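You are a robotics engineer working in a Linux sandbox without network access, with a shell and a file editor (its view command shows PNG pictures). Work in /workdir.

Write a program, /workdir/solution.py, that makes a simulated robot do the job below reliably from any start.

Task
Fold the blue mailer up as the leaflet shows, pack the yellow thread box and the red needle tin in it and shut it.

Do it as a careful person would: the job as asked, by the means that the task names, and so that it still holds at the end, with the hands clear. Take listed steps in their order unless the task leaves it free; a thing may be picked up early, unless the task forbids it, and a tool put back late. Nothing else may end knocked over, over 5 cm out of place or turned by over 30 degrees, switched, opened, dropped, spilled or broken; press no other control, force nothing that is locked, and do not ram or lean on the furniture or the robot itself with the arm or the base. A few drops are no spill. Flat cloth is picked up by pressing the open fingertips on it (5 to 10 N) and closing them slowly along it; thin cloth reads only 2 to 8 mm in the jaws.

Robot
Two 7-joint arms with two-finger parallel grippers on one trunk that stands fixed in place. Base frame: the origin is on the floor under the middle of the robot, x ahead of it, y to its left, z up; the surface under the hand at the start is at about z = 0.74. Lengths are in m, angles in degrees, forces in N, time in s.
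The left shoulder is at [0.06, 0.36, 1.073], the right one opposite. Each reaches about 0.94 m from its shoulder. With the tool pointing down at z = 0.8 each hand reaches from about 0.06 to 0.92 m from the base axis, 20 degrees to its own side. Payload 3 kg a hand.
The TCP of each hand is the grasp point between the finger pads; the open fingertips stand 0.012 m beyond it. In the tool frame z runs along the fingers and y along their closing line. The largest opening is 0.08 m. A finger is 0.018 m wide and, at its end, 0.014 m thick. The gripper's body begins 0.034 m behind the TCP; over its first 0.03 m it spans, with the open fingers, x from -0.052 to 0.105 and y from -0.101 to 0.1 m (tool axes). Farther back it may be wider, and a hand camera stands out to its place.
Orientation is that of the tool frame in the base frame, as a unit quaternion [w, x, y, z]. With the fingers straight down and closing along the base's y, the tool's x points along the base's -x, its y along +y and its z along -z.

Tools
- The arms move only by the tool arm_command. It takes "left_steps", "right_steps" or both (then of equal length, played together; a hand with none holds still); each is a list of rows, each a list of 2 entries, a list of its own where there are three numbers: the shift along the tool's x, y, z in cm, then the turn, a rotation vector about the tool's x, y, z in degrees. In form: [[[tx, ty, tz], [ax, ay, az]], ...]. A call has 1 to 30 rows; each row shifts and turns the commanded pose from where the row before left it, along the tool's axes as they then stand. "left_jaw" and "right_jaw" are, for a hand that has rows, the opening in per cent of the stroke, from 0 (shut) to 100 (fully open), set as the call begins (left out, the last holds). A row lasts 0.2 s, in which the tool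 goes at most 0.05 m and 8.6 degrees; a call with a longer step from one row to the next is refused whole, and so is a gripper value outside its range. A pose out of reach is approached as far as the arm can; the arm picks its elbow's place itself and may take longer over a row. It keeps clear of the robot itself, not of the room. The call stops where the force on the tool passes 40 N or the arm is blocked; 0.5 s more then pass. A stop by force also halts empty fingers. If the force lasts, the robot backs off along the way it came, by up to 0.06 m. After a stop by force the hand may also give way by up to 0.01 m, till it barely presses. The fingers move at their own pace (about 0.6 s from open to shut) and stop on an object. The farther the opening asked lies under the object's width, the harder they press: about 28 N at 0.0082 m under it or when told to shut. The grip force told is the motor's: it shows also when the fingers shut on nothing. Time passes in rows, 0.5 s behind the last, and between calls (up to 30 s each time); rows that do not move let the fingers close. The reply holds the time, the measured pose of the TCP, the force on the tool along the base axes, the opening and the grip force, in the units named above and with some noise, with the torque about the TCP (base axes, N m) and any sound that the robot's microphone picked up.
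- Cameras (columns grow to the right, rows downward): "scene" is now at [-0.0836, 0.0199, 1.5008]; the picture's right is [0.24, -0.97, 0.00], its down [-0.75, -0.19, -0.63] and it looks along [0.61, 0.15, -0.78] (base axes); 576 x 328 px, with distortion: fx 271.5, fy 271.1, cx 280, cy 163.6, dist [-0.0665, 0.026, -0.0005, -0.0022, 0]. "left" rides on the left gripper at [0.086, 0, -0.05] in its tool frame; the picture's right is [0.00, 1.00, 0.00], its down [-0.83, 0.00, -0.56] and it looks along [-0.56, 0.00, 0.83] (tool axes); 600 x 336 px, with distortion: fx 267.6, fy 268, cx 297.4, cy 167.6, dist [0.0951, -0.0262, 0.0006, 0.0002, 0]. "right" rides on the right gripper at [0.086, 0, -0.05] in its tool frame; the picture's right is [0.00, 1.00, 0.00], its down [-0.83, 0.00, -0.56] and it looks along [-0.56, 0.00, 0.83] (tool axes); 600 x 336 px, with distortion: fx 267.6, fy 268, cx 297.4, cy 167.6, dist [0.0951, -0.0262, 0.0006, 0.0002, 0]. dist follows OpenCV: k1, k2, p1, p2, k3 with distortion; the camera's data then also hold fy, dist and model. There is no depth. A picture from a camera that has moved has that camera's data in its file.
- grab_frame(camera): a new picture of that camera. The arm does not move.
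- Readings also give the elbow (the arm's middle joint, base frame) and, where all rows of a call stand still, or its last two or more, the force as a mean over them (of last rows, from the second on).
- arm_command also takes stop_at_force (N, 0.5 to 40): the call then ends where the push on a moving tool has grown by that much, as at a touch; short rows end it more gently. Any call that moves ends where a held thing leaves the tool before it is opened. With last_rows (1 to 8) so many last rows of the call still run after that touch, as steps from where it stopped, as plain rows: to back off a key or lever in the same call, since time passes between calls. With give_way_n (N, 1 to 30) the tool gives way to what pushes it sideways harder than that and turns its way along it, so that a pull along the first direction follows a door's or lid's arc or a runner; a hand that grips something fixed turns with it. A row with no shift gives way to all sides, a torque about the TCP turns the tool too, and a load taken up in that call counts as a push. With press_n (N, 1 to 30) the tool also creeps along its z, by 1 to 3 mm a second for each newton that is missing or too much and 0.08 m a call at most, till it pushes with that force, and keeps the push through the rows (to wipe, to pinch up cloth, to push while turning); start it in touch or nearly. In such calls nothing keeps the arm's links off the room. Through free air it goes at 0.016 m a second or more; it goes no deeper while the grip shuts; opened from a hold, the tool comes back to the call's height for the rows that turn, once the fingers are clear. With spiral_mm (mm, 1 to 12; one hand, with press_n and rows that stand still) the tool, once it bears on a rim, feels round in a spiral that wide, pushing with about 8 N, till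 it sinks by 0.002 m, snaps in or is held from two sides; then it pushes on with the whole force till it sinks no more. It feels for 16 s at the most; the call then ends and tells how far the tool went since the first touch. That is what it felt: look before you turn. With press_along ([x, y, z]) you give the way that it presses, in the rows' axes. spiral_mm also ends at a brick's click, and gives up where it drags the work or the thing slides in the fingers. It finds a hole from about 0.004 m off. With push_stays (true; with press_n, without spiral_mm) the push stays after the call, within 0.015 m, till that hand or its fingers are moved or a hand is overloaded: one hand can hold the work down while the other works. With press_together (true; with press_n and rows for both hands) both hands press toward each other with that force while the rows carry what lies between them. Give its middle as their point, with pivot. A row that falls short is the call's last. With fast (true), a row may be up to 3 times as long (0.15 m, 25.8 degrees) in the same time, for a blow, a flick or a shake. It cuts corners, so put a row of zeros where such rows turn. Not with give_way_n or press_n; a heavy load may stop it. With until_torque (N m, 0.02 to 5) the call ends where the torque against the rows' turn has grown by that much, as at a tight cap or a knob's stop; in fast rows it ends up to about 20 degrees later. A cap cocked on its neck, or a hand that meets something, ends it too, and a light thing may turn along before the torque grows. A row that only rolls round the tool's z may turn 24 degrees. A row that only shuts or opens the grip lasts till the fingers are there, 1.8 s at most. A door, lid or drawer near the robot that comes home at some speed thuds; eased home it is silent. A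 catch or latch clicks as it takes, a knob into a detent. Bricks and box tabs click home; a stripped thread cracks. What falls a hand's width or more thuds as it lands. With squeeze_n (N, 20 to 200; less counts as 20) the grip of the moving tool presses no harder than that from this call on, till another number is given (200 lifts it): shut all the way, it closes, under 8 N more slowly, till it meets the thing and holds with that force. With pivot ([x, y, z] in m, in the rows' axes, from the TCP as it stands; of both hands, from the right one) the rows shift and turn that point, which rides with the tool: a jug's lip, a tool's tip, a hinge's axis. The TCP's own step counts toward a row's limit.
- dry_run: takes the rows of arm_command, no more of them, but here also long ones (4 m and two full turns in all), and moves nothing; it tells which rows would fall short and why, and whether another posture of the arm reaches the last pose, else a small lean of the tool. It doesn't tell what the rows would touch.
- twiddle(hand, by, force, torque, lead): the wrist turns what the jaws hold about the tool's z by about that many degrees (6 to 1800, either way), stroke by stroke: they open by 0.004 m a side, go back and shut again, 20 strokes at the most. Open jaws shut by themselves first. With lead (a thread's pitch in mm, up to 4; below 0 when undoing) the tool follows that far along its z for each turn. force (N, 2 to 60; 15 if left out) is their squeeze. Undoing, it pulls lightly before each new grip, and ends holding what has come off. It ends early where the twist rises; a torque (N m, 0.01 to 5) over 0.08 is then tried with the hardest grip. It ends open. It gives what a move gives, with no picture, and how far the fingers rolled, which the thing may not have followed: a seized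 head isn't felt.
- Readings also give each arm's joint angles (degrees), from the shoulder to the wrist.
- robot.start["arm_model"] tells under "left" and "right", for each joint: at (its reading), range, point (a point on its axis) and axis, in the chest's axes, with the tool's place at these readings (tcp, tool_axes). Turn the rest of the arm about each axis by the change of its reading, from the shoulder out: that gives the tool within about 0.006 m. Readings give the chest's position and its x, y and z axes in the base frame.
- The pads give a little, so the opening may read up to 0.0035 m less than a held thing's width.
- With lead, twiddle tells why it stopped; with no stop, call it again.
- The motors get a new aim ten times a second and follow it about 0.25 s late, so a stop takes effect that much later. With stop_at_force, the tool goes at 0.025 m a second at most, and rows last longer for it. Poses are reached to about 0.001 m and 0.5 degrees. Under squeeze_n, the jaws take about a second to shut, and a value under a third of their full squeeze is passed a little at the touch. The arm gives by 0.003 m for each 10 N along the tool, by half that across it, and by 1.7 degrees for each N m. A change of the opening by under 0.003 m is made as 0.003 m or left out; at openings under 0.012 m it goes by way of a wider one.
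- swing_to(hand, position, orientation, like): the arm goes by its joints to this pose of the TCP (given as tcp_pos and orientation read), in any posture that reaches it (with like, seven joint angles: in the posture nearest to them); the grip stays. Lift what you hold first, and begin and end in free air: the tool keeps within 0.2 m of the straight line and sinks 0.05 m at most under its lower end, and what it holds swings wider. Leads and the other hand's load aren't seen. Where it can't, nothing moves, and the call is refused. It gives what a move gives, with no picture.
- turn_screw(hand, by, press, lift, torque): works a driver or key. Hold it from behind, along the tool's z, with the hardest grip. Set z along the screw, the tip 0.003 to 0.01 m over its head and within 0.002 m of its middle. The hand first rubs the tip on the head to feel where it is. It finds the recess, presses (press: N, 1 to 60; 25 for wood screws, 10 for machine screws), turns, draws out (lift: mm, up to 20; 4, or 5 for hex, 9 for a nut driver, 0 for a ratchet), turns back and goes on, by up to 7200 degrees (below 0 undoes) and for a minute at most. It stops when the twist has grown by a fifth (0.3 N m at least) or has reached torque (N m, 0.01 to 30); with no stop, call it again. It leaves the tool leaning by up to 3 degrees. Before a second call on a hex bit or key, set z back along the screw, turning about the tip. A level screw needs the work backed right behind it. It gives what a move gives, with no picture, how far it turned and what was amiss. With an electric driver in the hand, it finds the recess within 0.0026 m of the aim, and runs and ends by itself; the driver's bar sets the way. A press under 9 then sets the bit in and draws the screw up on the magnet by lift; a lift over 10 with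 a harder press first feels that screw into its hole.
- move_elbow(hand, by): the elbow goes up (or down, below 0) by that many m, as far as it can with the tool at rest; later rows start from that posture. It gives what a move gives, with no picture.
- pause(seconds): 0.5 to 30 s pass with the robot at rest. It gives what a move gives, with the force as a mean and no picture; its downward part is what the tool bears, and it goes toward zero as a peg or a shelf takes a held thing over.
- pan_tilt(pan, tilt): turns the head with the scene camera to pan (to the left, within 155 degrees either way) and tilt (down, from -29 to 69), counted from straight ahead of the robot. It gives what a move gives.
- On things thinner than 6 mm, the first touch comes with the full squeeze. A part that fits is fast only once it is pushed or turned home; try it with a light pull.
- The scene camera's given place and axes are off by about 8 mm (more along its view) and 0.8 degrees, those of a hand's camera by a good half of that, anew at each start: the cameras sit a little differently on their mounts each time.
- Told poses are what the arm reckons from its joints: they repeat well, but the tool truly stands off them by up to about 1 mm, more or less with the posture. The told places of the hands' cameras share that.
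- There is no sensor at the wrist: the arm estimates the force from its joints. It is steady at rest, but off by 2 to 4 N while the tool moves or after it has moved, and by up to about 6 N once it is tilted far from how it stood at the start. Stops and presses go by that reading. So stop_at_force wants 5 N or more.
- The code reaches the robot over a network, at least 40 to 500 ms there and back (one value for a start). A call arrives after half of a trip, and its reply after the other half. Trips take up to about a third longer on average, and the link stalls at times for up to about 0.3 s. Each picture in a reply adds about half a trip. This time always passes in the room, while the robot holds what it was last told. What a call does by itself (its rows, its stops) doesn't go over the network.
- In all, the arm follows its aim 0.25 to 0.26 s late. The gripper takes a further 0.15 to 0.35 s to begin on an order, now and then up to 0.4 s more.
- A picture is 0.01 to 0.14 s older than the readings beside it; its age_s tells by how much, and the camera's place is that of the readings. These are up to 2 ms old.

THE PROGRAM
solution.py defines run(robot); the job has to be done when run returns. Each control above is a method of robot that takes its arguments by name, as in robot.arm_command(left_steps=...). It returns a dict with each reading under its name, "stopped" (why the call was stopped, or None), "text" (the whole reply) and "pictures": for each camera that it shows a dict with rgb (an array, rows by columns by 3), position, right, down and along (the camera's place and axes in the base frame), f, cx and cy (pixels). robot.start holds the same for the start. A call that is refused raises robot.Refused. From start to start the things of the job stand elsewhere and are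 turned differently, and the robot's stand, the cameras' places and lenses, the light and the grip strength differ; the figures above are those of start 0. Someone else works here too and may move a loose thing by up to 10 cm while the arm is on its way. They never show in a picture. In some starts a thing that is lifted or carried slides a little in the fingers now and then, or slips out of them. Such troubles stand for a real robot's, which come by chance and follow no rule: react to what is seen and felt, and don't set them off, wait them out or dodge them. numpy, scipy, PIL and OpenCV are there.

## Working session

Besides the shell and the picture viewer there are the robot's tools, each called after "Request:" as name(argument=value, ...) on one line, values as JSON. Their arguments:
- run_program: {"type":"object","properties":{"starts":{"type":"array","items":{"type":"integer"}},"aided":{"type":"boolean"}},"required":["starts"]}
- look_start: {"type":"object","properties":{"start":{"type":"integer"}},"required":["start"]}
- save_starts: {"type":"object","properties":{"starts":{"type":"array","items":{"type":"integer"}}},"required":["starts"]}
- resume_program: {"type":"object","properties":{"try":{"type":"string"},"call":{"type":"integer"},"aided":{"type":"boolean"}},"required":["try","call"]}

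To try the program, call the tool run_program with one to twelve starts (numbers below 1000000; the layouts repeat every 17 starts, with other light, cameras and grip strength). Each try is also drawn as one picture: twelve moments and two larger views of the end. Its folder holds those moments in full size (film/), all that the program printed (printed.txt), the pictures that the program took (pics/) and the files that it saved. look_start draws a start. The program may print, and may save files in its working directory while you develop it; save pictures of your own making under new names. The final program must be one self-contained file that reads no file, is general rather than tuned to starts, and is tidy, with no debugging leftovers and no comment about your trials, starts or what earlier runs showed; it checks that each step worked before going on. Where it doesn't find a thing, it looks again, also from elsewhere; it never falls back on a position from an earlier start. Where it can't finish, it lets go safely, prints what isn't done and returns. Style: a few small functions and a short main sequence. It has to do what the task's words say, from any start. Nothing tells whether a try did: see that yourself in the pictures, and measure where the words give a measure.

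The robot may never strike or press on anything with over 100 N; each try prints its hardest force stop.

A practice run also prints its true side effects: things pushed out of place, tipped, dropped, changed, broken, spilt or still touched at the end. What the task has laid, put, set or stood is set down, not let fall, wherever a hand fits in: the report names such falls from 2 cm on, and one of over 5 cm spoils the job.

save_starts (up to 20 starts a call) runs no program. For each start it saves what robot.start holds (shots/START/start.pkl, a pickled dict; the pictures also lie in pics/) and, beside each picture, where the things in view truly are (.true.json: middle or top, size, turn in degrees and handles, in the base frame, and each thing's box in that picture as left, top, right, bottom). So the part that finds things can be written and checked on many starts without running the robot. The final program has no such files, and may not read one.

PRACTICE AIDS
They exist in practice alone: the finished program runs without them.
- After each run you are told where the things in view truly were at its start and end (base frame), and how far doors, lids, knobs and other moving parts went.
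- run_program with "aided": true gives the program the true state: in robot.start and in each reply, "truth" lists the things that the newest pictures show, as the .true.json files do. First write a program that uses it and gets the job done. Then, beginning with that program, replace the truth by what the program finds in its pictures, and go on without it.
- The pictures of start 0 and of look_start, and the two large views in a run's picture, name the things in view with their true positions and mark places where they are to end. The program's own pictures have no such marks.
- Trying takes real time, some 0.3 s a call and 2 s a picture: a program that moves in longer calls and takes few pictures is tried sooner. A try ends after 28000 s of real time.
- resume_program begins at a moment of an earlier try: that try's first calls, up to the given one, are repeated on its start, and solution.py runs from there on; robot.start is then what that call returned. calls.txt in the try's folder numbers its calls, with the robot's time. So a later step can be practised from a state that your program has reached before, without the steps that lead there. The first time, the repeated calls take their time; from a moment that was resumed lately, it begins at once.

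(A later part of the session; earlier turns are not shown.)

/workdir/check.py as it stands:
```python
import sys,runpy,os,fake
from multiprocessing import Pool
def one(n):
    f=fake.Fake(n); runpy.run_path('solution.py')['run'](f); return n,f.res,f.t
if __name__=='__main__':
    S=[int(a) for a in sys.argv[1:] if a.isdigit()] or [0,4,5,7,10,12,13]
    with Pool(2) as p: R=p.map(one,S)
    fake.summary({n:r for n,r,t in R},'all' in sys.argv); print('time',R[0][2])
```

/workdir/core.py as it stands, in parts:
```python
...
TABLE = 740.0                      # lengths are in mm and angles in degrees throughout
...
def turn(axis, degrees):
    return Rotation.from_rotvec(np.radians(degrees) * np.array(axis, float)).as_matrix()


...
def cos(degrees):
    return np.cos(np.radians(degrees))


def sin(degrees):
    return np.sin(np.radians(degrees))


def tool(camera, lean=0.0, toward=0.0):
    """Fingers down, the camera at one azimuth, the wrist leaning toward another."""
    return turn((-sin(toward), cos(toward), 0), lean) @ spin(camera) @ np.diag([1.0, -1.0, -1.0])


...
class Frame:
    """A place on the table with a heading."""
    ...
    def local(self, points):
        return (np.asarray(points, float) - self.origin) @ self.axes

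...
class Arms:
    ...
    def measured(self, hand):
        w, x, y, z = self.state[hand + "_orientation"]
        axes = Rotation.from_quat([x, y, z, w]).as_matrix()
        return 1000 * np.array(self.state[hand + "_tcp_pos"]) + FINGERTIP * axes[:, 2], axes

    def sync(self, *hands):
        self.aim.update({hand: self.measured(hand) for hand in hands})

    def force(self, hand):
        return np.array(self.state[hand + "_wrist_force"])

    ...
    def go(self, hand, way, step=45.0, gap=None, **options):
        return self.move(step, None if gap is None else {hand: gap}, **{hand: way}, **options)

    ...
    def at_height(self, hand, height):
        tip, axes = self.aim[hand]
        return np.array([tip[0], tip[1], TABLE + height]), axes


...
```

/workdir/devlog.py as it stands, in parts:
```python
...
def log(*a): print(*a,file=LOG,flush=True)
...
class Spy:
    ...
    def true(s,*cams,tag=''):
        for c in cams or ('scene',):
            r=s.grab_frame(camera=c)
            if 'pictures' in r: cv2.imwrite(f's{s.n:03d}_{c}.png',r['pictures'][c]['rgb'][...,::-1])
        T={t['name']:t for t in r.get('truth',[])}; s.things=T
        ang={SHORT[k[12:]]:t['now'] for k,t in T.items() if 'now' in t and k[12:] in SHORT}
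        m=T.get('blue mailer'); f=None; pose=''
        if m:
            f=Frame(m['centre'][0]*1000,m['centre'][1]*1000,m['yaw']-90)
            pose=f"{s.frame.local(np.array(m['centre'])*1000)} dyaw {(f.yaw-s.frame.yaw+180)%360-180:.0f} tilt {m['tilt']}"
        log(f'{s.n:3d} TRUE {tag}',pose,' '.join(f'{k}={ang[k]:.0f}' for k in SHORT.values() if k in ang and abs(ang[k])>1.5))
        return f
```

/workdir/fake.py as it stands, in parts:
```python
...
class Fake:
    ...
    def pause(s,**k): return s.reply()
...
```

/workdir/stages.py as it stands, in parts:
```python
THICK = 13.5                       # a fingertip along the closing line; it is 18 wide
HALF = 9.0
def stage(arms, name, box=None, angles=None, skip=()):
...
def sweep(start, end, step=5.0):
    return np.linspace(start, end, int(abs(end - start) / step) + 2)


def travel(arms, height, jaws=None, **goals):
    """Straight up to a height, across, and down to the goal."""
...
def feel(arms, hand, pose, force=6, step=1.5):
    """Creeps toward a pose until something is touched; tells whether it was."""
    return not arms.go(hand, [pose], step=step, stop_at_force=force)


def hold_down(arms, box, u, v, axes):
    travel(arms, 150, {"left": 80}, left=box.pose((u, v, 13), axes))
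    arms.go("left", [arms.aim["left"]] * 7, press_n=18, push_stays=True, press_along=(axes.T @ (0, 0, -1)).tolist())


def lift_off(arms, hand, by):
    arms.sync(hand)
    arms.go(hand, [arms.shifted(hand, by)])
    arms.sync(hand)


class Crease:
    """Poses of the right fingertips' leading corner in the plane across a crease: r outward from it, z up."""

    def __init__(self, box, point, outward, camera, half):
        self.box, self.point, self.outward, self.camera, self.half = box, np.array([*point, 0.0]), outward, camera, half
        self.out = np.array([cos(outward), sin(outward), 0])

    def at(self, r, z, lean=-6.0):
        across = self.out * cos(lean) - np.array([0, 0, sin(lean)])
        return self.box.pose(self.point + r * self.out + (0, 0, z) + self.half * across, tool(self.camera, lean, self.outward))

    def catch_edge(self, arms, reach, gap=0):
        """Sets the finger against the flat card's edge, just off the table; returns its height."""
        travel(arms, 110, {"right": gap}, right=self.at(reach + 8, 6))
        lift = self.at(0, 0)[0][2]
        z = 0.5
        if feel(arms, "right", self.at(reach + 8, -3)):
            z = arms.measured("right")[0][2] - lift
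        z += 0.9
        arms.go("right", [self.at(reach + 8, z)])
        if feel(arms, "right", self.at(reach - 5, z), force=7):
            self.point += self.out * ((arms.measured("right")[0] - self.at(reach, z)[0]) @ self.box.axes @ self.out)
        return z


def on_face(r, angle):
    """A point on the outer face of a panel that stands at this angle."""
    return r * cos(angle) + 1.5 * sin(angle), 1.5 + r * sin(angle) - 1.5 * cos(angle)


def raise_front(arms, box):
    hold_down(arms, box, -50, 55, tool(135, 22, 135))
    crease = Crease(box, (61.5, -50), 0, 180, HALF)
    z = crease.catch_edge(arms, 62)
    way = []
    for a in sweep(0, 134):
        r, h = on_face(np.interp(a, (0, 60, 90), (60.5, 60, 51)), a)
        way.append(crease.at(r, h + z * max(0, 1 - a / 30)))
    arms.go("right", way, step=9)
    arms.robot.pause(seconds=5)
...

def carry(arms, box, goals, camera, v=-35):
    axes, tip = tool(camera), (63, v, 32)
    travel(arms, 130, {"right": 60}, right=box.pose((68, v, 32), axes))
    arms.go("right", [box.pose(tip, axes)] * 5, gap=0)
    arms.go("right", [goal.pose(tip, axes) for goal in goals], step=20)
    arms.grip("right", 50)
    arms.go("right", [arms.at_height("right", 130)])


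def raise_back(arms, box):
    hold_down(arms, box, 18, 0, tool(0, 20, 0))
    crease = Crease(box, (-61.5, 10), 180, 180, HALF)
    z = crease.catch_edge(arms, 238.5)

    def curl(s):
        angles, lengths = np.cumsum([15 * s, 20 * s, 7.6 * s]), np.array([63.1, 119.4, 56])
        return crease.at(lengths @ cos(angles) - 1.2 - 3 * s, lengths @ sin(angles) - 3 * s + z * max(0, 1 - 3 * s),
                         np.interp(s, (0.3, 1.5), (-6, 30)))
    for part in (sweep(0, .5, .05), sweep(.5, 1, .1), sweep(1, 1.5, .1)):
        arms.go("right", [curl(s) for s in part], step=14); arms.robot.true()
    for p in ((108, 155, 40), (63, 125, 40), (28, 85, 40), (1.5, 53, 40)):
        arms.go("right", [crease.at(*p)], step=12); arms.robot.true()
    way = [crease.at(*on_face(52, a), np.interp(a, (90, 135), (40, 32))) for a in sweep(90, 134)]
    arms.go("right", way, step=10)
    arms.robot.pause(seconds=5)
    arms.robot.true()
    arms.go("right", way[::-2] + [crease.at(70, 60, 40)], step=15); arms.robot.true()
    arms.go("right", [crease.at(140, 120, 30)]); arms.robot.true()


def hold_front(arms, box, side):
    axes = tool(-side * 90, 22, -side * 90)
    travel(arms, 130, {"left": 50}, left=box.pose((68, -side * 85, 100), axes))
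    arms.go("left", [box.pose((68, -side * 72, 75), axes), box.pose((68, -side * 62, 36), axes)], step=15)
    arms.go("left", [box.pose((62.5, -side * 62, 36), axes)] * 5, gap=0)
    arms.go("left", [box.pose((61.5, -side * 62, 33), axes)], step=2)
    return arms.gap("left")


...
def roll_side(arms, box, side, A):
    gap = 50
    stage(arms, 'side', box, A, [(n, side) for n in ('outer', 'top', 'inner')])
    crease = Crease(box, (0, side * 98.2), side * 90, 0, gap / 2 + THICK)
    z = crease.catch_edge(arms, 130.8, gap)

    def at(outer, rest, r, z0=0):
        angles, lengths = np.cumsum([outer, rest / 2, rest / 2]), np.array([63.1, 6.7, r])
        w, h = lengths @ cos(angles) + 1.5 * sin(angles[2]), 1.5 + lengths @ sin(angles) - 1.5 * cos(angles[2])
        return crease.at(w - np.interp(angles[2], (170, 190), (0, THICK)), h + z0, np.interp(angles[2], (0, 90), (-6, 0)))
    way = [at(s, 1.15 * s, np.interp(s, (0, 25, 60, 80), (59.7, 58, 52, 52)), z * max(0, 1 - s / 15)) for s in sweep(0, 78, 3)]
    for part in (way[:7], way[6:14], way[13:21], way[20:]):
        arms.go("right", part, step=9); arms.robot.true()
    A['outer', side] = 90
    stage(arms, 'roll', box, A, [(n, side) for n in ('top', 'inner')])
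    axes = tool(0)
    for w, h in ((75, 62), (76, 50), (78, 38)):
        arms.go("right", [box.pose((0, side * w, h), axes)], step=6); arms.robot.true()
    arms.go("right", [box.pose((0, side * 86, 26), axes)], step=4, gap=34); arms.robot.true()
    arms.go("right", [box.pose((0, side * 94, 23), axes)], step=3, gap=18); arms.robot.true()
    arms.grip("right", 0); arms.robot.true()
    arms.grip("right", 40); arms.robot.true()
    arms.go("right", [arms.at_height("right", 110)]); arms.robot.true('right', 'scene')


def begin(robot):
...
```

Request:
run_program(starts=[8], aided=true)

```text
start 8: the program ran to its end; ended at 93 s after 49 calls; force stops 0; side effects: none; picture: runs/019_start8/film.png
truly, at the start (base frame, m): blue mailer middle [0.589, -0.159, 0.741], turned 85.0 degrees; yellow thread box middle [0.545, 0.286, 0.754], turned 113.0 degrees; blue mailer inside top [0.585, -0.159, 0.743], turned 85.0 degrees; red needle tin middle [0.626, 0.325, 0.753], turned 120.0 degrees; mailer leaflet middle [0.328, 0.241, 0.873], turned 93.0 degrees; blue mailer front wall middle [0.681, -0.166, 0.741], turned to 0.0 degrees (shut 90.0, open 0.0); blue mailer back wall middle [0.496, -0.152, 0.741], turned to -0.0 degrees (shut 90.0, open 0.0); blue mailer left outer wall middle [0.578, -0.289, 0.741], turned to 0.0 degrees (shut 90.0, open 0.0); blue mailer left front ear middle [0.67, -0.288, 0.741], turned to -0.0 degrees (shut 90.0, open 0.0); blue mailer right outer wall middle [0.599, -0.029, 0.741], turned to 0.0 degrees (shut 90.0, open 0.0); blue mailer left wall top middle [0.576, -0.323, 0.741], turned to 0.0 degrees (shut 90.0, open 0.0); blue mailer left back ear middle [0.488, -0.274, 0.741], turned to 0.0 degrees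 (shut 90.0, open 0.0); posting tray middle [0.586, 0.305, 0.746], turned 116.0 degrees; blue mailer right front ear middle [0.69, -0.044, 0.741], turned to -0.0 degrees (shut 90.0, open 0.0); blue mailer right back ear middle [0.507, -0.03, 0.741], turned to 0.0 degrees (shut 90.0, open 0.0); blue mailer right wall top middle [0.602, 0.005, 0.741], turned to 0.0 degrees (shut 90.0, open 0.0)
truly, at the end (base frame, m): blue mailer middle [0.594, -0.161, 0.742], turned 85.0 degrees; yellow thread box middle [0.545, 0.286, 0.754], turned 113.0 degrees; blue mailer inside top [0.59, -0.16, 0.743], turned 85.0 degrees; red needle tin middle [0.626, 0.325, 0.753], turned 120.0 degrees; blue mailer lid middle [0.41, -0.145, 0.742], turned to 0.0 degrees (shut 90.0, open 0.0); blue mailer tuck flap middle [0.323, -0.137, 0.742], turned to -0.0 degrees (shut 90.0, open 0.0); blue mailer front wall middle [0.686, -0.169, 0.742], turned to 0.7 degrees (shut 90.0, open 0.0); blue mailer right lid wing middle [0.419, -0.035, 0.742], turned to 0.0 degrees (shut 90.0, open 0.0); blue mailer right outer wall middle [0.605, -0.031, 0.742], turned to 0.0 degrees (shut 90.0, open 0.0); blue mailer back wall middle [0.501, -0.153, 0.742], turned to -0.0 degrees (shut 90.0, open 0.0); blue mailer right front ear middle [0.696, -0.047, 0.742], turned to 0.0 degrees (shut 90.0, open 0.0); blue mailer left lid wing middle [0.4, -0.255, 0.742], turned to 0.0 degrees (shut 90.0, open 0.0); blue mailer right wall top middle [0.608, 0.003, 0.742], turned to -0.0 degrees (shut 90.0, open 0.0); blue mailer right back ear middle [0.513, -0.031, 0.742], turned to 0.0 degrees (shut 90.0, open 0.0); blue mailer left outer wall middle [0.583, -0.29, 0.742], turned to 0.0 degrees (shut 90.0, open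 0.0); blue mailer left front ear middle [0.675, -0.291, 0.742], turned to 0.0 degrees (shut 90.0, open 0.0)
truly, parts that move: blue mailer front wall turns from 90 (shut) to 0 (open) degrees: 0 at the start, 0 to 0.7 on the way, 0.7 at the end; blue mailer back wall turns from 90 (shut) to 0 (open) degrees: -0 at the start, -0 to -0 on the way, -0 at the end; blue mailer left outer wall turns from 90 (shut) to 0 (open) degrees: 0 at the start, 0 to 0 on the way, 0 at the end; blue mailer left front ear turns from 90 (shut) to 0 (open) degrees: -0 at the start, -0 to -0 on the way, 0 at the end; blue mailer right outer wall turns from 90 (shut) to 0 (open) degrees: 0 at the start, 0 to 0 on the way, 0 at the end; blue mailer left wall top turns from 90 (shut) to 0 (open) degrees: 0 at the start, 0 to 0 on the way, -0 at the end; blue mailer left back ear turns from 90 (shut) to 0 (open) degrees: 0 at the start, 0 to 0 on the way, 0 at the end; blue mailer right front ear turns from 90 (shut) to 0 (open) degrees: -0 at the start, -0 to -0 on the way, 0 at the end
```

```bash
cd /workdir; cat $(ls -d runs/* | tail -1)/log.txt
```

```text
  1 TRUE look [ 589. -159.    1.] dyaw -5 tilt 0 
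== front
  2    3s L -50.0,55.3,12.4 f1,-1,1 g80.0 
  3    6s L -49.2,55.1,6.0 f-3,4,18 g80.0 
  4    9s L -49.1,55.0,6.0 f-3,3,18 g80.0 R 140.9,-49.4,7.4 f1,1,-0 g0.0 
  5   11s L -49.1,55.0,6.0 f-3,3,18 g80.0 R 140.2,-49.2,1.9 f-0,2,-0 g0.0 STOP row 7 (right hand): changed by as much as was asked
  6   12s L -49.1,54.9,6.0 f-3,3,18 g80.0 R 140.9,-50.3,2.5 f-1,2,-1 g0.0 
  7   14s L -49.2,54.6,6.0 f-3,3,18 g80.0 R 133.5,-50.7,3.4 f1,-0,0 g0.0 STOP row 8 (right hand): changed by as much as was asked
  8   20s L -49.0,54.5,6.0 f-2,2,18 g80.0 R 37.3,-49.4,39.4 f-0,1,-1 g0.0 
 10 TRUE  [ 0.1 -1.   1. ] dyaw 0 tilt 0 
 11   29s L -48.8,54.4,6.0 f-3,2,18 g80.0 R 131.6,-50.3,100.2 f-1,0,-1 g0.0 
 12 TRUE  [ 0.1 -1.   1. ] dyaw 0 tilt 0 
 13   30s L -50.1,55.4,42.7 f1,-1,-1 g80.0 
 14   33s L 0.6,351.5,310.8 f-0,-2,-2 g80.0 
 15 TRUE look [ 0.1 -1.   2. ] dyaw 0 tilt 0 
== carry
 16   37s R 68.4,-35.1,31.3 f1,2,-2 g59.8 
 17   39s R 62.8,-35.3,30.8 f1,2,-1 g0.0 
 18   44s R -43.1,99.2,31.8 f0,-1,0 g0.0 
 19   46s R -43.3,99.6,31.7 f-0,-0,0 g49.9 
 20   48s R -43.5,98.6,129.6 f0,1,-0 g49.9 
 21 TRUE look [0. 0. 2.] dyaw 0 tilt 0 
== back
 22   50s R -249.9,50.5,129.4 f2,-1,-1 g49.9 
 23   54s L 17.3,18.7,158.0 f-1,1,0 g80.0 
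 24   56s L 17.5,20.4,126.3 f0,-1,1 g80.0 
 25   59s R -317.3,10.8,6.1 f1,-0,-0 g0.0 
 26   61s R -317.2,11.6,1.6 f0,0,-2 g0.0 STOP row 6 (right hand): changed by as much as was asked
 27   62s R -316.5,10.1,2.7 f1,2,-1 g0.0 
 28   64s R -304.5,10.0,2.6 f0,1,0 g0.0 
 29   67s R -297.6,9.3,62.8 f1,0,-0 g0.0 
 30 TRUE  [ 5.1 -0.6  2. ] dyaw 0 tilt 0 
 31   69s R -266.4,9.0,117.1 f1,1,-1 g0.0 
 32 TRUE  [ 5.1 -0.6  2. ] dyaw 0 tilt 0 
 33   72s R -218.8,9.5,159.9 f-1,1,-0 g0.0 
 34 TRUE  [ 5.1 -0.6  2. ] dyaw 0 tilt 0 
 35   74s R -176.4,8.9,148.3 f-2,1,-1 g0.0 
 36 TRUE  [ 5.1 -0.6  2. ] dyaw 0 tilt 0 
 37   76s R -132.0,9.9,119.0 f1,1,1 g0.0 
 38 TRUE  [ 5.1 -0.6  2. ] dyaw 0 tilt 0 
 39   78s R -97.2,9.7,78.5 f0,1,1 g0.0 
 40 TRUE  [ 5.1 -0.6  2. ] dyaw 0 tilt 0 
 41   79s R -70.4,9.8,46.5 f1,-0,3 g0.0 
 42 TRUE  [ 5.1 -0.6  2. ] dyaw 0 tilt 0 
 43   82s R -34.6,9.2,35.5 f-0,0,-0 g0.0 
 45 TRUE  [ 5.1 -0.6  2. ] dyaw 0 tilt 0 
 46   91s R -139.1,8.6,53.7 f1,0,0 g0.0 
 47 TRUE  [ 5.1 -0.6  2. ] dyaw 0 tilt 0 
 48   92s R -210.2,9.5,115.4 f1,-1,-2 g0.0 
 49 TRUE  [ 5.1 -0.6  2. ] dyaw 0 tilt 0 
```

```bash
cd /workdir
cat > exp.py <<'EOF'


def run(robot):
    robot, arms, look, box, L = begin(robot)
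    stage(arms, 'front', box)
    hold_down(arms, box, -50, 55, tool(135, 22, 135))
    box = look(box); robot.frame = box
    robot.verbose = False
    V = -50
    for name, camera, lean, side, gap, lead in (('side0', 180, 0, 3, 0, 9), ('side+4', 180, 4, 0, 0, 9), ('outer0', 270, 0, 3, 0, 13.5),
                                          ('outer+4', 270, 4, 0, 0, 13.5), ('side+8', 180, 8, 0, 0, 9)):
        axes = turn((0, 1, 0), lean) @ turn((1, 0, 0), side) @ tool(camera)
        pose = lambda r, z: box.pose((61.5 + r + lead, V, z), axes)
        arms.go('right', [arms.at_height('right', 40), pose(70, 40), pose(70, 7)], gap=gap)
        feel(arms, 'right', pose(70, -3))
        z0 = box.local(arms.measured('right')[0])[2]
        for off in (-0.5, 0.3, 0.9, 1.5):
            arms.go('right', [pose(68, z0 + 4), pose(66, z0 + off)], step=3)
            ok = arms.go('right', [pose(60.3, z0 + off)], step=2)
            p, f = box.local(arms.measured('right')[0]), arms.force('right') @ box.axes
            arms.go('right', [pose(60.3 * cos(a), z0 + off + 60.3 * sin(a)) for a in (4, 8, 12)], step=5)
            log(name, 'z0 %.1f' % z0, 'off', off, ok, p, f, arms.force('right') @ box.axes)
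            robot.true()
            flat = tool(camera, 8, 90)
            arms.go('right', [pose(70, 14), pose(70, 30), box.pose((112, V, 30), flat), box.pose((112, V, 9), flat)], step=15)
            arms.go('right', [box.pose((112, V, 4), flat)], step=2)
            arms.go('right', [box.pose((112, V, 15), flat), pose(70, 15)], step=15)
            arms.sync('right')
    robot.true()
EOF
cat core.py devlog.py stages.py exp.py > solution.py; OMP_NUM_THREADS=1 python3 check.py 8 2>&1 | tail -3
```

```text
front          hands=6(s8)
time 229.80000000000015
```

Request:
run_program(starts=[8], aided=true)

```text
start 8: the program ran to its end; ended at 214 s after 155 calls; force stops 0; side effects: mend box is still touched; mend box back is still touched; mend box right side is still touched; picture: runs/020_start8/film.png
truly, at the start (base frame, m): blue mailer middle [0.589, -0.159, 0.741], turned 85.0 degrees; yellow thread box middle [0.545, 0.286, 0.754], turned 113.0 degrees; blue mailer inside top [0.585, -0.159, 0.743], turned 85.0 degrees; red needle tin middle [0.626, 0.325, 0.753], turned 120.0 degrees; mailer leaflet middle [0.328, 0.241, 0.873], turned 93.0 degrees; blue mailer front wall middle [0.681, -0.166, 0.741], turned to 0.0 degrees (shut 90.0, open 0.0); blue mailer back wall middle [0.496, -0.152, 0.741], turned to -0.0 degrees (shut 90.0, open 0.0); blue mailer left outer wall middle [0.578, -0.289, 0.741], turned to 0.0 degrees (shut 90.0, open 0.0); blue mailer left front ear middle [0.67, -0.288, 0.741], turned to -0.0 degrees (shut 90.0, open 0.0); blue mailer right outer wall middle [0.599, -0.029, 0.741], turned to 0.0 degrees (shut 90.0, open 0.0); blue mailer left wall top middle [0.576, -0.323, 0.741], turned to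 0.0 degrees (shut 90.0, open 0.0); blue mailer left back ear middle [0.488, -0.274, 0.741], turned to 0.0 degrees (shut 90.0, open 0.0); posting tray middle [0.586, 0.305, 0.746], turned 116.0 degrees; blue mailer right front ear middle [0.69, -0.044, 0.741], turned to -0.0 degrees (shut 90.0, open 0.0); blue mailer right back ear middle [0.507, -0.03, 0.741], turned to 0.0 degrees (shut 90.0, open 0.0); blue mailer right wall top middle [0.602, 0.005, 0.741], turned to 0.0 degrees (shut 90.0, open 0.0)
truly, at the end (base frame, m): blue mailer middle [0.588, -0.162, 0.741], turned 84.0 degrees; yellow thread box middle [0.545, 0.286, 0.754], turned 113.0 degrees; blue mailer inside top [0.584, -0.162, 0.743], turned 84.0 degrees; red needle tin middle [0.626, 0.325, 0.753], turned 120.0 degrees; blue mailer front wall middle [0.68, -0.171, 0.742], turned to -0.0 degrees (shut 90.0, open 0.0); blue mailer back wall middle [0.495, -0.153, 0.741], turned to -0.0 degrees (shut 90.0, open 0.0); blue mailer right back ear middle [0.509, -0.031, 0.742], turned to 0.0 degrees (shut 90.0, open 0.0); blue mailer right outer wall middle [0.601, -0.033, 0.741], turned to 0.0 degrees (shut 90.0, open 0.0); blue mailer left front ear middle [0.667, -0.293, 0.742], turned to 0.0 degrees (shut 90.0, open 0.0); blue mailer right wall top middle [0.604, 0.002, 0.741], turned to 0.0 degrees (shut 90.0, open 0.0); blue mailer right lid wing middle [0.415, -0.034, 0.742], turned to 0.0 degrees (shut 90.0, open 0.0); blue mailer lid middle [0.405, -0.144, 0.741], turned to 0.0 degrees (shut 90.0, open 0.0); blue mailer right inner wall middle [0.608, 0.036, 0.742], turned to -0.0 degrees (shut 90.0, open 0.0); blue mailer right front ear middle [0.691, -0.049, 0.742], turned to 0.0 degrees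 (shut 90.0, open 0.0); blue mailer left outer wall middle [0.575, -0.291, 0.742], turned to -0.0 degrees (shut 90.0, open 0.0); blue mailer left back ear middle [0.485, -0.275, 0.742], turned to 0.0 degrees (shut 90.0, open 0.0)
truly, parts that move: blue mailer front wall turns from 90 (shut) to 0 (open) degrees: 0 at the start, 0 to 9.7 on the way, -0 at the end; blue mailer back wall turns from 90 (shut) to 0 (open) degrees: -0 at the start, -0 to 0.6 on the way, -0 at the end; blue mailer left outer wall turns from 90 (shut) to 0 (open) degrees: 0 at the start, 0 to 0 on the way, -0 at the end; blue mailer left front ear turns from 90 (shut) to 0 (open) degrees: -0 at the start, -0 to -0 on the way, 0 at the end; blue mailer right outer wall turns from 90 (shut) to 0 (open) degrees: 0 at the start, 0 to 0 on the way, 0 at the end; blue mailer left wall top turns from 90 (shut) to 0 (open) degrees: 0 at the start, 0 to 0 on the way, -0 at the end; blue mailer left back ear turns from 90 (shut) to 0 (open) degrees: 0 at the start, 0 to 0 on the way, 0 at the end; blue mailer right front ear turns from 90 (shut) to 0 (open) degrees: -0 at the start, -0 to -0 on the way, 0 at the end
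```

```bash
cd /workdir; cat $(ls -d runs/* | tail -1)/log.txt | paste - - | cut -c1-200
```

```text
  1 TRUE look [ 589. -159.    1.] dyaw -5 tilt 0 	== front
  2    3s L -49.9,54.8,13.0 f1,-1,1 g80.0 	  3    6s L -49.0,55.5,6.0 f-4,3,18 g80.0 
  4 TRUE look [0. 0. 1.] dyaw 0 tilt 0 	side0 z0 1.8 off -0.5 True [132.9 -52.1   1.6] [ 7.7 -0.7 -1.5] [ 1.1  0.4 -1.3]
 10 TRUE  [ 0.1 -1.   1. ] dyaw 0 tilt 0 	side0 z0 1.8 off 0.3 True [133.5 -50.5   3.8] [ 4.4 -0.4 -0.7] [ 3.4 -0.  -3.9]
 17 TRUE  [ 0.1 -1.   2. ] dyaw 0 tilt 0 F=9	side0 z0 1.8 off 0.9 True [132.3 -50.3   4.2] [ 7.   0.2 -0.2] [ 5.9  0.4 -2.9]
 24 TRUE  [-0.8 -2.1  2. ] dyaw 0 tilt 1 F=9	side0 z0 1.8 off 1.5 True [132.  -50.4   4.3] [1.  1.4 0. ] [-0.1  1.9 -1. ]
 31 TRUE  [ 0.2 -2.   1. ] dyaw 0 tilt 0 	side+4 z0 1.4 off -0.5 True [132.9 -50.9   1.2] [ 6.4  0.4 -0.7] [ 1.2  1.3 -2.2]
 40 TRUE  [ 0.2 -2.   1. ] dyaw 0 tilt 0 	side+4 z0 1.4 off 0.3 True [133.  -50.4   2.7] [ 6.4  0.9 -0.2] [ 1.5  0.7 -1.3]
 47 TRUE  [ 0.2 -2.   1. ] dyaw 0 tilt 0 	side+4 z0 1.4 off 0.9 True [130.6 -48.9   3.2] [3.  1.1 0.8] [-0.6  1.5 -1. ]
 54 TRUE  [ 0.2 -2.   1. ] dyaw 0 tilt 0 	side+4 z0 1.4 off 1.5 True [130.9 -50.2   3.3] [2.9 0.2 0.7] [ 1.2 -0.6 -1.7]
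 61 TRUE  [ 0.2 -2.   1. ] dyaw 0 tilt 0 	outer0 z0 1.1 off -0.5 True [137.  -50.7   1.1] [ 8.  -0.   1.3] [ 5.9 -0.2 -1.7]
 70 TRUE  [-0.8 -2.1  2. ] dyaw 0 tilt 0 F=9	outer0 z0 1.1 off 0.3 True [136.7 -50.6   1.6] [4.8 0.5 0.8] [ 3.7 -1.6 -3.2]
 77 TRUE  [-0.8 -2.1  2. ] dyaw -1 tilt 1 F=9	outer0 z0 1.1 off 0.9 True [136.4 -50.8   2.7] [ 6.4  0.7 -1. ] [ 6.   0.2 -2.9]
 84 TRUE  [-0.7 -3.1  2. ] dyaw -1 tilt 1 F=10	outer0 z0 1.1 off 1.5 True [136.3 -50.8   2.8] [ 5.3  0.8 -1.4] [ 6.   0.8 -4. ]
 91 TRUE  [-0.7 -3.1  2. ] dyaw -1 tilt 1 F=10	outer+4 z0 1.4 off -0.5 True [136.1 -50.3   1.7] [3.9 1.6 1.7] [ 5.7  1.7 -2.6]
100 TRUE  [-0.7 -3.1  2. ] dyaw -1 tilt 0 F=9	outer+4 z0 1.4 off 0.3 True [136.5 -50.6   1.9] [ 1.9  0.1 -0.4] [ 1.1  0.6 -0.3]
107 TRUE  [-0.7 -3.1  1. ] dyaw -1 tilt 0 	outer+4 z0 1.4 off 0.9 True [136.2 -50.5   3.1] [4.7 0.8 0.7] [0.7 1.6 0.1]
114 TRUE  [-0.7 -3.1  1. ] dyaw -1 tilt 0 	outer+4 z0 1.4 off 1.5 True [136.2 -50.9   3.3] [2.5 0.6 0.2] [-0.1  0.7 -2.3]
121 TRUE  [-0.7 -3.1  1. ] dyaw -1 tilt 0 	side+8 z0 2.1 off -0.5 True [132.  -50.3   1.9] [ 6.5  0.9 -1.2] [ 1.2  0.8 -2.4]
130 TRUE  [-0.7 -3.1  1. ] dyaw -1 tilt 0 	side+8 z0 2.1 off 0.3 True [132.2 -50.6   2.1] [2.4 0.7 0.1] [-0.1  0.3 -2. ]
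137 TRUE  [-0.7 -3.1  1. ] dyaw -1 tilt 0 	side+8 z0 2.1 off 0.9 True [131.3 -49.8   2.4] [ 1.6  1.3 -1.6] [ 0.9 -0.  -2.8]
144 TRUE  [-0.7 -3.1  1. ] dyaw -1 tilt 0 	side+8 z0 2.1 off 1.5 True [131.9 -50.4   3.1] [ 2.4  1.3 -0.5] [ 1.7  1.7 -2.3]
151 TRUE  [-0.7 -3.1  1. ] dyaw -1 tilt 0 	155 TRUE  [-0.7 -3.1  1. ] dyaw -1 tilt 0 
```

```bash
cd /workdir
python3 - <<'EOF'
s=open('stages.py').read()
a=s.index('class Crease'); b=s.index('def carry')
s=s[:a]+'''class Crease:
    """Poses of the right fingertips' leading corner in the plane across a crease: r outward from it, z up."""

    def __init__(self, box, point, outward, camera, gap=0):
        self.box, self.point, self.outward, self.camera, self.gap = box, np.array([*point, 0.0]), outward, camera, gap
        self.out = np.array([cos(outward), sin(outward), 0])

    def at(self, r, z, lean=0.0, roll=0.0):
        axes = turn(np.cross((0, 0, 1), self.out), lean) @ turn(self.out, 3) @ tool(self.camera + roll)
        lead = (self.gap / 2 + THICK) * abs(cos(roll)) + HALF * abs(sin(roll))
        return self.box.pose(self.point + (r + lead * cos(lean)) * self.out + (0, 0, z - lead * sin(lean)), axes)

    def catch_edge(self, arms, reach):
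        """Sets the finger against the flat card's edge, just off the table."""
        travel(arms, 110, {"right": self.gap}, right=self.at(reach + 7, 7))
        if feel(arms, "right", self.at(reach + 7, -3)):
            self.point[2] = arms.measured("right")[0][2] - TABLE
        if feel(arms, "right", self.at(reach - 7, 0.2), force=7):
            self.point += self.out * ((arms.measured("right")[0] - self.at(reach, 0)[0]) @ self.box.axes @ self.out)
        log('edge', self.point)


def on_face(r, angle):
    """A point on the outer face of a panel that stands at this angle."""
    return r * cos(angle) + 1.5 * sin(angle), 1.5 + r * sin(angle) - 1.5 * cos(angle)


def raise_front(arms, box):
    hold_down(arms, box, -50, 55, tool(135, 22, 135))
    crease = Crease(box, (61.5, -50), 0, 270)
    crease.catch_edge(arms, 62)
    way = [crease.at(*on_face(np.interp(a, (0, 60, 90), (60, 58.5, 50)), a)) for a in sweep(0, 134)]
    arms.go("right", way, step=9)
    arms.robot.pause(seconds=5)
    arms.robot.true()
    arms.go("right", [crease.at(-10, 70), crease.at(30, 75), crease.at(60, 100)], step=15)


'''+s[b:]
a=s.index('def raise_back'); b=s.index('def hold_front')
s=s[:a]+'''def raise_back(arms, box):
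    hold_down(arms, box, 18, 0, tool(0, 20, 0))
    crease = Crease(box, (-61.5, 10), 180, 90)
    crease.catch_edge(arms, 238.5)

    def curl(s):
        angles, lengths = np.cumsum([15 * s, 20 * s, 7.6 * s]), np.array([63.1, 119.4, 56])
        return crease.at(lengths @ cos(angles) - 2 - 4 * s, lengths @ sin(angles) - 4 * s,
                         np.interp(s, (0.7, 1.5), (0, 30)), np.interp(s, (0.7, 1.3), (0, 90)))
    for part in (sweep(0, .2, .03), sweep(.2, .5, .05), sweep(.5, 1, .1), sweep(1, 1.5, .1)):
        arms.go("right", [curl(s) for s in part], step=14); arms.robot.true()
    for p in ((108, 155, 40), (63, 125, 40), (28, 85, 40), (1.5, 53, 40)):
        arms.go("right", [crease.at(*p, 90)], step=12); arms.robot.true()
    way = [crease.at(*on_face(52, a), np.interp(a, (90, 135), (40, 32)), 90) for a in sweep(90, 134)]
    arms.go("right", way[:5], step=10); arms.robot.true()
    arms.go("right", way[5:], step=10); arms.robot.true()
    arms.robot.pause(seconds=5)
    arms.go("right", way[::-2] + [crease.at(70, 60, 40, 90)], step=15); arms.robot.true()
    arms.go("right", [crease.at(140, 120, 30, 90)]); arms.robot.true()


'''+s[b:]
s=s.replace("crease = Crease(box, (0, side * 98.2), side * 90, 0, gap / 2 + THICK)\n    z = crease.catch_edge(arms, 130.8, gap)","crease = Crease(box, (0, side * 98.2), side * 90, 0, gap)\n    crease.catch_edge(arms, 130.8)\n    z = 0")
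s=s.replace(", h + z0, np.interp(angles[2], (0, 90), (-6, 0)))",", h + z0)")
open('stages.py','w').write(s)
EOF
cat > exp.py <<'EOF'


def run(robot):
    robot, arms, look, box, L = begin(robot)
    stage(arms, 'front', box)
    raise_front(arms, box)
    lift_off(arms, 'left', (0, 0, 45))
    arms.go('left', [((620, L[1] - 50, 1050), tool(120))], step=40)
    box = look(box)
    A = {'front': 78}
    stage(arms, 'carry', box)
    goal = Frame(L[0] + 215, L[1] - 370, 110)
    away = Frame(L[0] + 260, L[1] - 440, box.yaw)
    carry(arms, box, [away] + [Frame(away.x, away.y, a) for a in sweep(box.yaw, goal.yaw, 7)] + [goal], 90)
    box = look(goal)
    stage(arms, 'back', box, A, ('base', 'back', 'lid', 'tuck'))
    arms.go('right', [box.pose((-250, 50, 130), tool(120))])
    raise_back(arms, box)
EOF
cat core.py devlog.py stages.py exp.py > solution.py; OMP_NUM_THREADS=1 python3 check.py 8 2>&1 | tail -4
```

```text
front          hands=23(s8)
carry         
back           hands=21(s8)
time 86.19999999999997
```

Request:
run_program(starts=[8], aided=true)

```text
start 8: the program ran to its end; ended at 100 s after 50 calls; force stops 0; side effects: none; picture: runs/021_start8/film.png
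truly, at the start (base frame, m): blue mailer middle [0.589, -0.159, 0.741], turned 85.0 degrees; yellow thread box middle [0.545, 0.286, 0.754], turned 113.0 degrees; blue mailer inside top [0.585, -0.159, 0.743], turned 85.0 degrees; red needle tin middle [0.626, 0.325, 0.753], turned 120.0 degrees; mailer leaflet middle [0.328, 0.241, 0.873], turned 93.0 degrees; blue mailer front wall middle [0.681, -0.166, 0.741], turned to 0.0 degrees (shut 90.0, open 0.0); blue mailer back wall middle [0.496, -0.152, 0.741], turned to -0.0 degrees (shut 90.0, open 0.0); blue mailer left outer wall middle [0.578, -0.289, 0.741], turned to 0.0 degrees (shut 90.0, open 0.0); blue mailer left front ear middle [0.67, -0.288, 0.741], turned to -0.0 degrees (shut 90.0, open 0.0); blue mailer right outer wall middle [0.599, -0.029, 0.741], turned to 0.0 degrees (shut 90.0, open 0.0); blue mailer left wall top middle [0.576, -0.323, 0.741], turned to 0.0 degrees (shut 90.0, open 0.0); blue mailer left back ear middle [0.488, -0.274, 0.741], turned to 0.0 degrees (shut 90.0, open 0.0); posting tray middle [0.586, 0.305, 0.746], turned 116.0 degrees; blue mailer right front ear middle [0.69, -0.044, 0.741], turned to -0.0 degrees (shut 90.0, open 0.0); blue mailer right back ear middle [0.507, -0.03, 0.741], turned to 0.0 degrees (shut 90.0, open 0.0); blue mailer right wall top middle [0.602, 0.005, 0.741], turned to 0.0 degrees (shut 90.0, open 0.0)
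truly, at the end (base frame, m): blue mailer middle [0.591, -0.161, 0.742], turned 85.0 degrees; yellow thread box middle [0.545, 0.286, 0.754], turned 113.0 degrees; blue mailer inside top [0.587, -0.161, 0.743], turned 85.0 degrees; red needle tin middle [0.626, 0.325, 0.753], turned 120.0 degrees; blue mailer lid middle [0.408, -0.144, 0.742], turned to 0.0 degrees (shut 90.0, open 0.0); blue mailer front wall middle [0.683, -0.17, 0.749], turned to 13.8 degrees (shut 90.0, open 0.0); blue mailer tuck flap middle [0.32, -0.135, 0.742], turned to -0.0 degrees (shut 90.0, open 0.0); blue mailer back wall middle [0.498, -0.152, 0.742], turned to -0.0 degrees (shut 90.0, open 0.0); blue mailer right lid wing middle [0.417, -0.034, 0.742], turned to 0.0 degrees (shut 90.0, open 0.0); blue mailer right outer wall middle [0.604, -0.032, 0.742], turned to 0.1 degrees (shut 90.0, open 0.0); blue mailer right front ear middle [0.693, -0.048, 0.749], turned to -0.0 degrees (shut 90.0, open 0.0); blue mailer left lid wing middle [0.396, -0.253, 0.742], turned to 0.0 degrees (shut 90.0, open 0.0); blue mailer left outer wall middle [0.579, -0.29, 0.742], turned to 0.0 degrees (shut 90.0, open 0.0); blue mailer right wall top middle [0.607, 0.003, 0.742], turned to -0.0 degrees (shut 90.0, open 0.0); blue mailer right back ear middle [0.512, -0.031, 0.742], turned to 0.0 degrees (shut 90.0, open 0.0); blue mailer left front ear middle [0.67, -0.291, 0.749], turned to -0.0 degrees (shut 90.0, open 0.0)
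truly, parts that move: blue mailer front wall turns from 90 (shut) to 0 (open) degrees: 0 at the start, 0 to 13.8 on the way, 13.8 at the end; blue mailer back wall turns from 90 (shut) to 0 (open) degrees: -0 at the start, -0 to -0 on the way, -0 at the end; blue mailer left outer wall turns from 90 (shut) to 0 (open) degrees: 0 at the start, 0 to 0 on the way, 0 at the end; blue mailer left front ear turns from 90 (shut) to 0 (open) degrees: -0 at the start, -0 to -0 on the way, -0 at the end; blue mailer right outer wall turns from 90 (shut) to 0 (open) degrees: 0 at the start, 0 to 0.2 on the way, 0.1 at the end; blue mailer left wall top turns from 90 (shut) to 0 (open) degrees: 0 at the start, 0 to 0 on the way, -0 at the end; blue mailer left back ear turns from 90 (shut) to 0 (open) degrees: 0 at the start, 0 to 0 on the way, 0 at the end; blue mailer right front ear turns from 90 (shut) to 0 (open) degrees: -0 at the start, -0 to -0 on the way, -0 at the end
```

```bash
cd /workdir; cat $(ls -d runs/* | tail -1)/log.txt | cut -c1-200
```

```text
  1 TRUE look [ 589. -159.    1.] dyaw -5 tilt 0 
== front
  2    3s L -50.0,55.3,12.4 f1,-1,1 g80.0 
  3    6s L -49.2,55.1,6.0 f-3,3,18 g80.0 
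  4   10s L -49.2,55.0,6.0 f-3,3,18 g80.0 R 144.0,-49.3,7.0 f0,0,1 g0.0 
  5   13s L -49.1,55.0,6.0 f-3,3,17 g80.0 R 143.2,-49.2,1.3 f1,-0,1 g0.0 STOP row 7 (right hand): changed by as much as was asked
  6   15s L -49.3,54.7,6.0 f-3,3,18 g80.0 R 137.8,-50.8,1.6 f4,-1,0 g0.0 STOP row 7 (right hand): changed by as much as was asked
edge [ 62.3 -50.    1.3]
  7   21s L -49.6,54.1,6.2 f-3,3,19 g80.0 R 42.0,-49.4,40.3 f1,2,-0 g0.0 
  9 TRUE  [-0.8 -2.1  1. ] dyaw 0 tilt 0 F=14
 10   29s L -49.5,54.0,6.2 f-3,2,20 g80.0 R 136.0,-49.6,101.0 f0,0,-1 g0.0 
 11   30s L -49.5,55.5,42.6 f0,-2,-1 g80.0 
 12   33s L -0.6,351.3,310.2 f-0,0,-2 g80.0 
 13 TRUE look [-1.8 -2.2  1. ] dyaw 0 tilt 0 F=14
== carry
 14   40s R 68.3,-34.4,32.1 f-1,-0,0 g59.8 
 15   42s R 62.9,-35.1,32.0 f0,-0,-2 g0.0 
 16   47s R -41.6,99.5,33.7 f0,1,1 g0.0 
 17   50s R -41.5,99.6,33.8 f1,1,1 g49.9 
 18   51s R -41.4,99.8,131.6 f0,0,-2 g49.9 
 19 TRUE look [0. 0. 1.] dyaw 0 tilt 0 F=14
== back
 20   54s R -249.5,48.9,133.6 f3,0,0 g49.9 
 21   58s L 16.7,15.7,156.5 f-1,1,1 g80.0 
 22   60s L 17.0,17.1,126.5 f-1,-1,1 g80.0 
 23   64s R -320.9,9.4,10.8 f1,2,1 g0.0 
 24   66s R -320.7,9.5,1.3 f1,1,1 g0.0 
 25   69s R -306.9,9.9,4.2 f0,1,0 g0.0 
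edge [-61.5  10.    0. ]
 26   71s R -309.6,9.9,28.9 f1,1,0 g0.0 
 27 TRUE  [4.  0.3 2. ] dyaw 0 tilt 0 F=14
 28   73s R -300.1,10.0,66.2 f1,-0,-2 g0.0 
 29 TRUE  [4.  0.3 2. ] dyaw 0 tilt 0 F=14
 30   76s R -270.1,9.7,119.0 f1,2,1 g0.0 
 31 TRUE  [4.  0.3 2. ] dyaw 0 tilt 0 F=14
 32   79s R -216.1,9.5,161.0 f1,-0,2 g0.0 
 33 TRUE  [4.  0.3 2. ] dyaw 0 tilt 0 F=14
 34   81s R -175.7,9.4,151.8 f0,1,1 g0.0 
 35 TRUE  [4.  0.3 2. ] dyaw 0 tilt 0 F=14
 36   83s R -130.6,9.6,120.8 f-0,-0,0 g0.0 
 37 TRUE  [4.  0.3 2. ] dyaw 0 tilt 0 F=14
 38   85s R -95.7,10.3,80.8 f-0,1,2 g0.0 
 39 TRUE  [4.  0.3 2. ] dyaw 0 tilt 0 F=14
 40   86s R -70.0,10.2,48.0 f1,0,2 g0.0 
 41 TRUE  [4.  0.3 2. ] dyaw 0 tilt 0 F=14
 42   88s R -52.9,10.0,46.3 f0,1,0 g0.0 
 43 TRUE  [4.  0.3 2. ] dyaw 0 tilt 0 F=14
 44   90s R -34.8,10.7,36.1 f1,1,1 g0.0 
 45 TRUE  [4.  0.3 2. ] dyaw 0 tilt 0 F=14
 47   98s R -138.3,10.3,55.6 f-0,1,0 g0.0 
 48 TRUE  [4.  0.3 2. ] dyaw 0 tilt 0 F=14
 49  100s R -208.3,9.7,118.1 f1,1,1 g0.0 
 50 TRUE  [4.  0.3 2. ] dyaw 0 tilt 0 F=14
```

```bash
cd /workdir; python3 - <<'EOF'
s=open('stages.py').read()
s=s.replace('''        log('edge', self.point)
''','''        log('edge', self.point)

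    def lift_edge(self, arms, way, force=8):
        """Follows a way while pushing on the edge, so that friction takes the card along."""
        arms.go("right", [arms.aim["right"]] * 3 + way, step=5, press_n=force,
                press_along=(-self.out @ self.box.axes.T @ way[0][1]).tolist())
        arms.sync("right")
''')
s=s.replace('''    way = [crease.at(*on_face(np.interp(a, (0, 60, 90), (60, 58.5, 50)), a)) for a in sweep(0, 134)]
    arms.go("right", way, step=9)
''','''    crease.lift_edge(arms, [crease.at(*on_face(62, a)) for a in sweep(0, 40, 3)])
    arms.robot.true()
    way = [crease.at(*on_face(np.interp(a, (45, 60, 90), (59, 57, 50)), a)) for a in sweep(45, 134)]
    arms.go("right", way, step=9)
''')
s=s.replace('''    for part in (sweep(0, .2, .03), sweep(.2, .5, .05), sweep(.5, 1, .1), sweep(1, 1.5, .1)):
''','''    crease.lift_edge(arms, [crease.at(238.5, z) for z in sweep(0, 20, 2.5)], 6); arms.robot.true()
    for part in (sweep(.2, .5, .05), sweep(.5, 1, .1), sweep(1, 1.5, .1)):
''')
open('stages.py','w').write(s)
s=open('devlog.py').read()
s=s.replace("        m=T.get('blue mailer')","        s.angles.update(ang); m=T.get('blue mailer')")
open('devlog.py','w').write(s)
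s=open('exp.py').read()
s=s.replace("    A = {'front': 78}","    A = {'front': 78}\n    if robot.angles.get('F', 90) < 55: return")
open('exp.py','w').write(s)
EOF
cat core.py devlog.py stages.py exp.py > solution.py; OMP_NUM_THREADS=1 python3 check.py 8 2>&1 | tail -4
```

```text
front          hands=23(s8)
carry         
back           hands=22(s8)
time 90.19999999999999
```

Request:
run_program(starts=[8], aided=true)

```text
start 8: the program ran to its end; ended at 37 s after 15 calls; force stops 0; side effects: none; picture: runs/022_start8/film.png
truly, at the start (base frame, m): blue mailer middle [0.589, -0.159, 0.741], turned 85.0 degrees; yellow thread box middle [0.545, 0.286, 0.754], turned 113.0 degrees; blue mailer inside top [0.585, -0.159, 0.743], turned 85.0 degrees; red needle tin middle [0.626, 0.325, 0.753], turned 120.0 degrees; mailer leaflet middle [0.328, 0.241, 0.873], turned 93.0 degrees; blue mailer front wall middle [0.681, -0.166, 0.741], turned to 0.0 degrees (shut 90.0, open 0.0); blue mailer back wall middle [0.496, -0.152, 0.741], turned to -0.0 degrees (shut 90.0, open 0.0); blue mailer left outer wall middle [0.578, -0.289, 0.741], turned to 0.0 degrees (shut 90.0, open 0.0); blue mailer left front ear middle [0.67, -0.288, 0.741], turned to -0.0 degrees (shut 90.0, open 0.0); blue mailer right outer wall middle [0.599, -0.029, 0.741], turned to 0.0 degrees (shut 90.0, open 0.0); blue mailer left wall top middle [0.576, -0.323, 0.741], turned to 0.0 degrees (shut 90.0, open 0.0); blue mailer left back ear middle [0.488, -0.274, 0.741], turned to 0.0 degrees (shut 90.0, open 0.0); posting tray middle [0.586, 0.305, 0.746], turned 116.0 degrees; blue mailer right front ear middle [0.69, -0.044, 0.741], turned to -0.0 degrees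 (shut 90.0, open 0.0); blue mailer right back ear middle [0.507, -0.03, 0.741], turned to 0.0 degrees (shut 90.0, open 0.0); blue mailer right wall top middle [0.602, 0.005, 0.741], turned to 0.0 degrees (shut 90.0, open 0.0)
truly, at the end (base frame, m): blue mailer middle [0.587, -0.161, 0.742], turned 84.0 degrees; yellow thread box middle [0.545, 0.286, 0.754], turned 113.0 degrees; blue mailer inside top [0.583, -0.16, 0.743], turned 84.0 degrees; red needle tin middle [0.626, 0.325, 0.753], turned 120.0 degrees; blue mailer front wall middle [0.679, -0.17, 0.744], turned to 3.7 degrees (shut 90.0, open 0.0); blue mailer left front ear middle [0.666, -0.292, 0.743], turned to -0.0 degrees (shut 90.0, open 0.0); blue mailer left outer wall middle [0.574, -0.29, 0.742], turned to 0.2 degrees (shut 90.0, open 0.0); blue mailer right front ear middle [0.69, -0.048, 0.743], turned to -0.0 degrees (shut 90.0, open 0.0); blue mailer left wall top middle [0.57, -0.325, 0.742], turned to -0.0 degrees (shut 90.0, open 0.0); blue mailer left inner wall middle [0.567, -0.359, 0.742], turned to -0.0 degrees (shut 90.0, open 0.0); blue mailer right outer wall middle [0.6, -0.032, 0.742], turned to 0.1 degrees (shut 90.0, open 0.0); blue mailer back wall middle [0.494, -0.151, 0.742], turned to -0.0 degrees (shut 90.0, open 0.0); blue mailer left back ear middle [0.483, -0.273, 0.742], turned to 0.0 degrees (shut 90.0, open 0.0); blue mailer right wall top middle [0.603, 0.003, 0.742], turned to -0.0 degrees (shut 90.0, open 0.0); blue mailer right inner wall middle [0.607, 0.037, 0.742], turned to -0.0 degrees (shut 90.0, open 0.0); blue mailer right back ear middle [0.508, -0.03, 0.742], turned to 0.0 degrees (shut 90.0, open 0.0)
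truly, parts that move: blue mailer front wall turns from 90 (shut) to 0 (open) degrees: 0 at the start, 0 to 3.7 on the way, 3.7 at the end; blue mailer back wall turns from 90 (shut) to 0 (open) degrees: -0 at the start, -0 to -0 on the way, -0 at the end; blue mailer left outer wall turns from 90 (shut) to 0 (open) degrees: 0 at the start, 0 to 0.3 on the way, 0.2 at the end; blue mailer left front ear turns from 90 (shut) to 0 (open) degrees: -0 at the start, -0 to -0 on the way, -0 at the end; blue mailer right outer wall turns from 90 (shut) to 0 (open) degrees: 0 at the start, 0 to 0.3 on the way, 0.1 at the end; blue mailer left wall top turns from 90 (shut) to 0 (open) degrees: 0 at the start, 0 to 0 on the way, -0 at the end; blue mailer left back ear turns from 90 (shut) to 0 (open) degrees: 0 at the start, 0 to 0 on the way, 0 at the end; blue mailer right front ear turns from 90 (shut) to 0 (open) degrees: -0 at the start, -0 to -0 on the way, -0 at the end
```

```bash
cd /workdir; cat $(ls -d runs/* | tail -1)/log.txt | cut -c1-200
```

```text
  1 TRUE look [ 589. -159.    1.] dyaw -5 tilt 0 
== front
  2    3s L -50.0,55.3,12.4 f1,-1,1 g80.0 
  3    6s L -49.2,55.1,6.0 f-3,4,18 g80.0 
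  4   11s L -49.1,55.0,6.0 f-3,3,18 g80.0 R 144.5,-50.8,5.9 f-1,0,1 g0.0 
  5   13s L -49.1,54.9,6.0 f-3,3,18 g80.0 R 144.4,-50.4,1.2 f-0,0,1 g0.0 STOP row 7 (right hand): changed by as much as was asked
  6   15s L -49.3,54.7,6.0 f-2,3,18 g80.0 R 137.9,-50.3,1.7 f0,0,0 g0.0 STOP row 8 (right hand): changed by as much as was asked
edge [ 62.4 -50.    1.2]
  7   20s L -49.6,53.9,6.2 f-2,-1,17 g80.0 R 123.4,-50.9,40.8 f0,0,-1 g0.0 
  8 TRUE  [-1.8 -2.2  1. ] dyaw -1 tilt 0 F=4
  9   25s L -49.5,53.9,6.2 f-2,-1,17 g80.0 R 41.1,-48.8,40.2 f2,2,0 g0.0 
 11 TRUE  [-1.8 -2.2  1. ] dyaw -1 tilt 0 F=4
 12   33s L -49.5,53.9,6.2 f-2,-0,17 g80.0 R 134.7,-49.3,101.2 f0,-0,-1 g0.0 
 13   34s L -49.3,56.0,41.8 f1,0,2 g80.0 
 14   37s L 0.7,349.9,311.6 f-1,-2,-1 g80.0 
 15 TRUE look [-1.8 -2.2  2. ] dyaw -1 tilt 0 F=4
```

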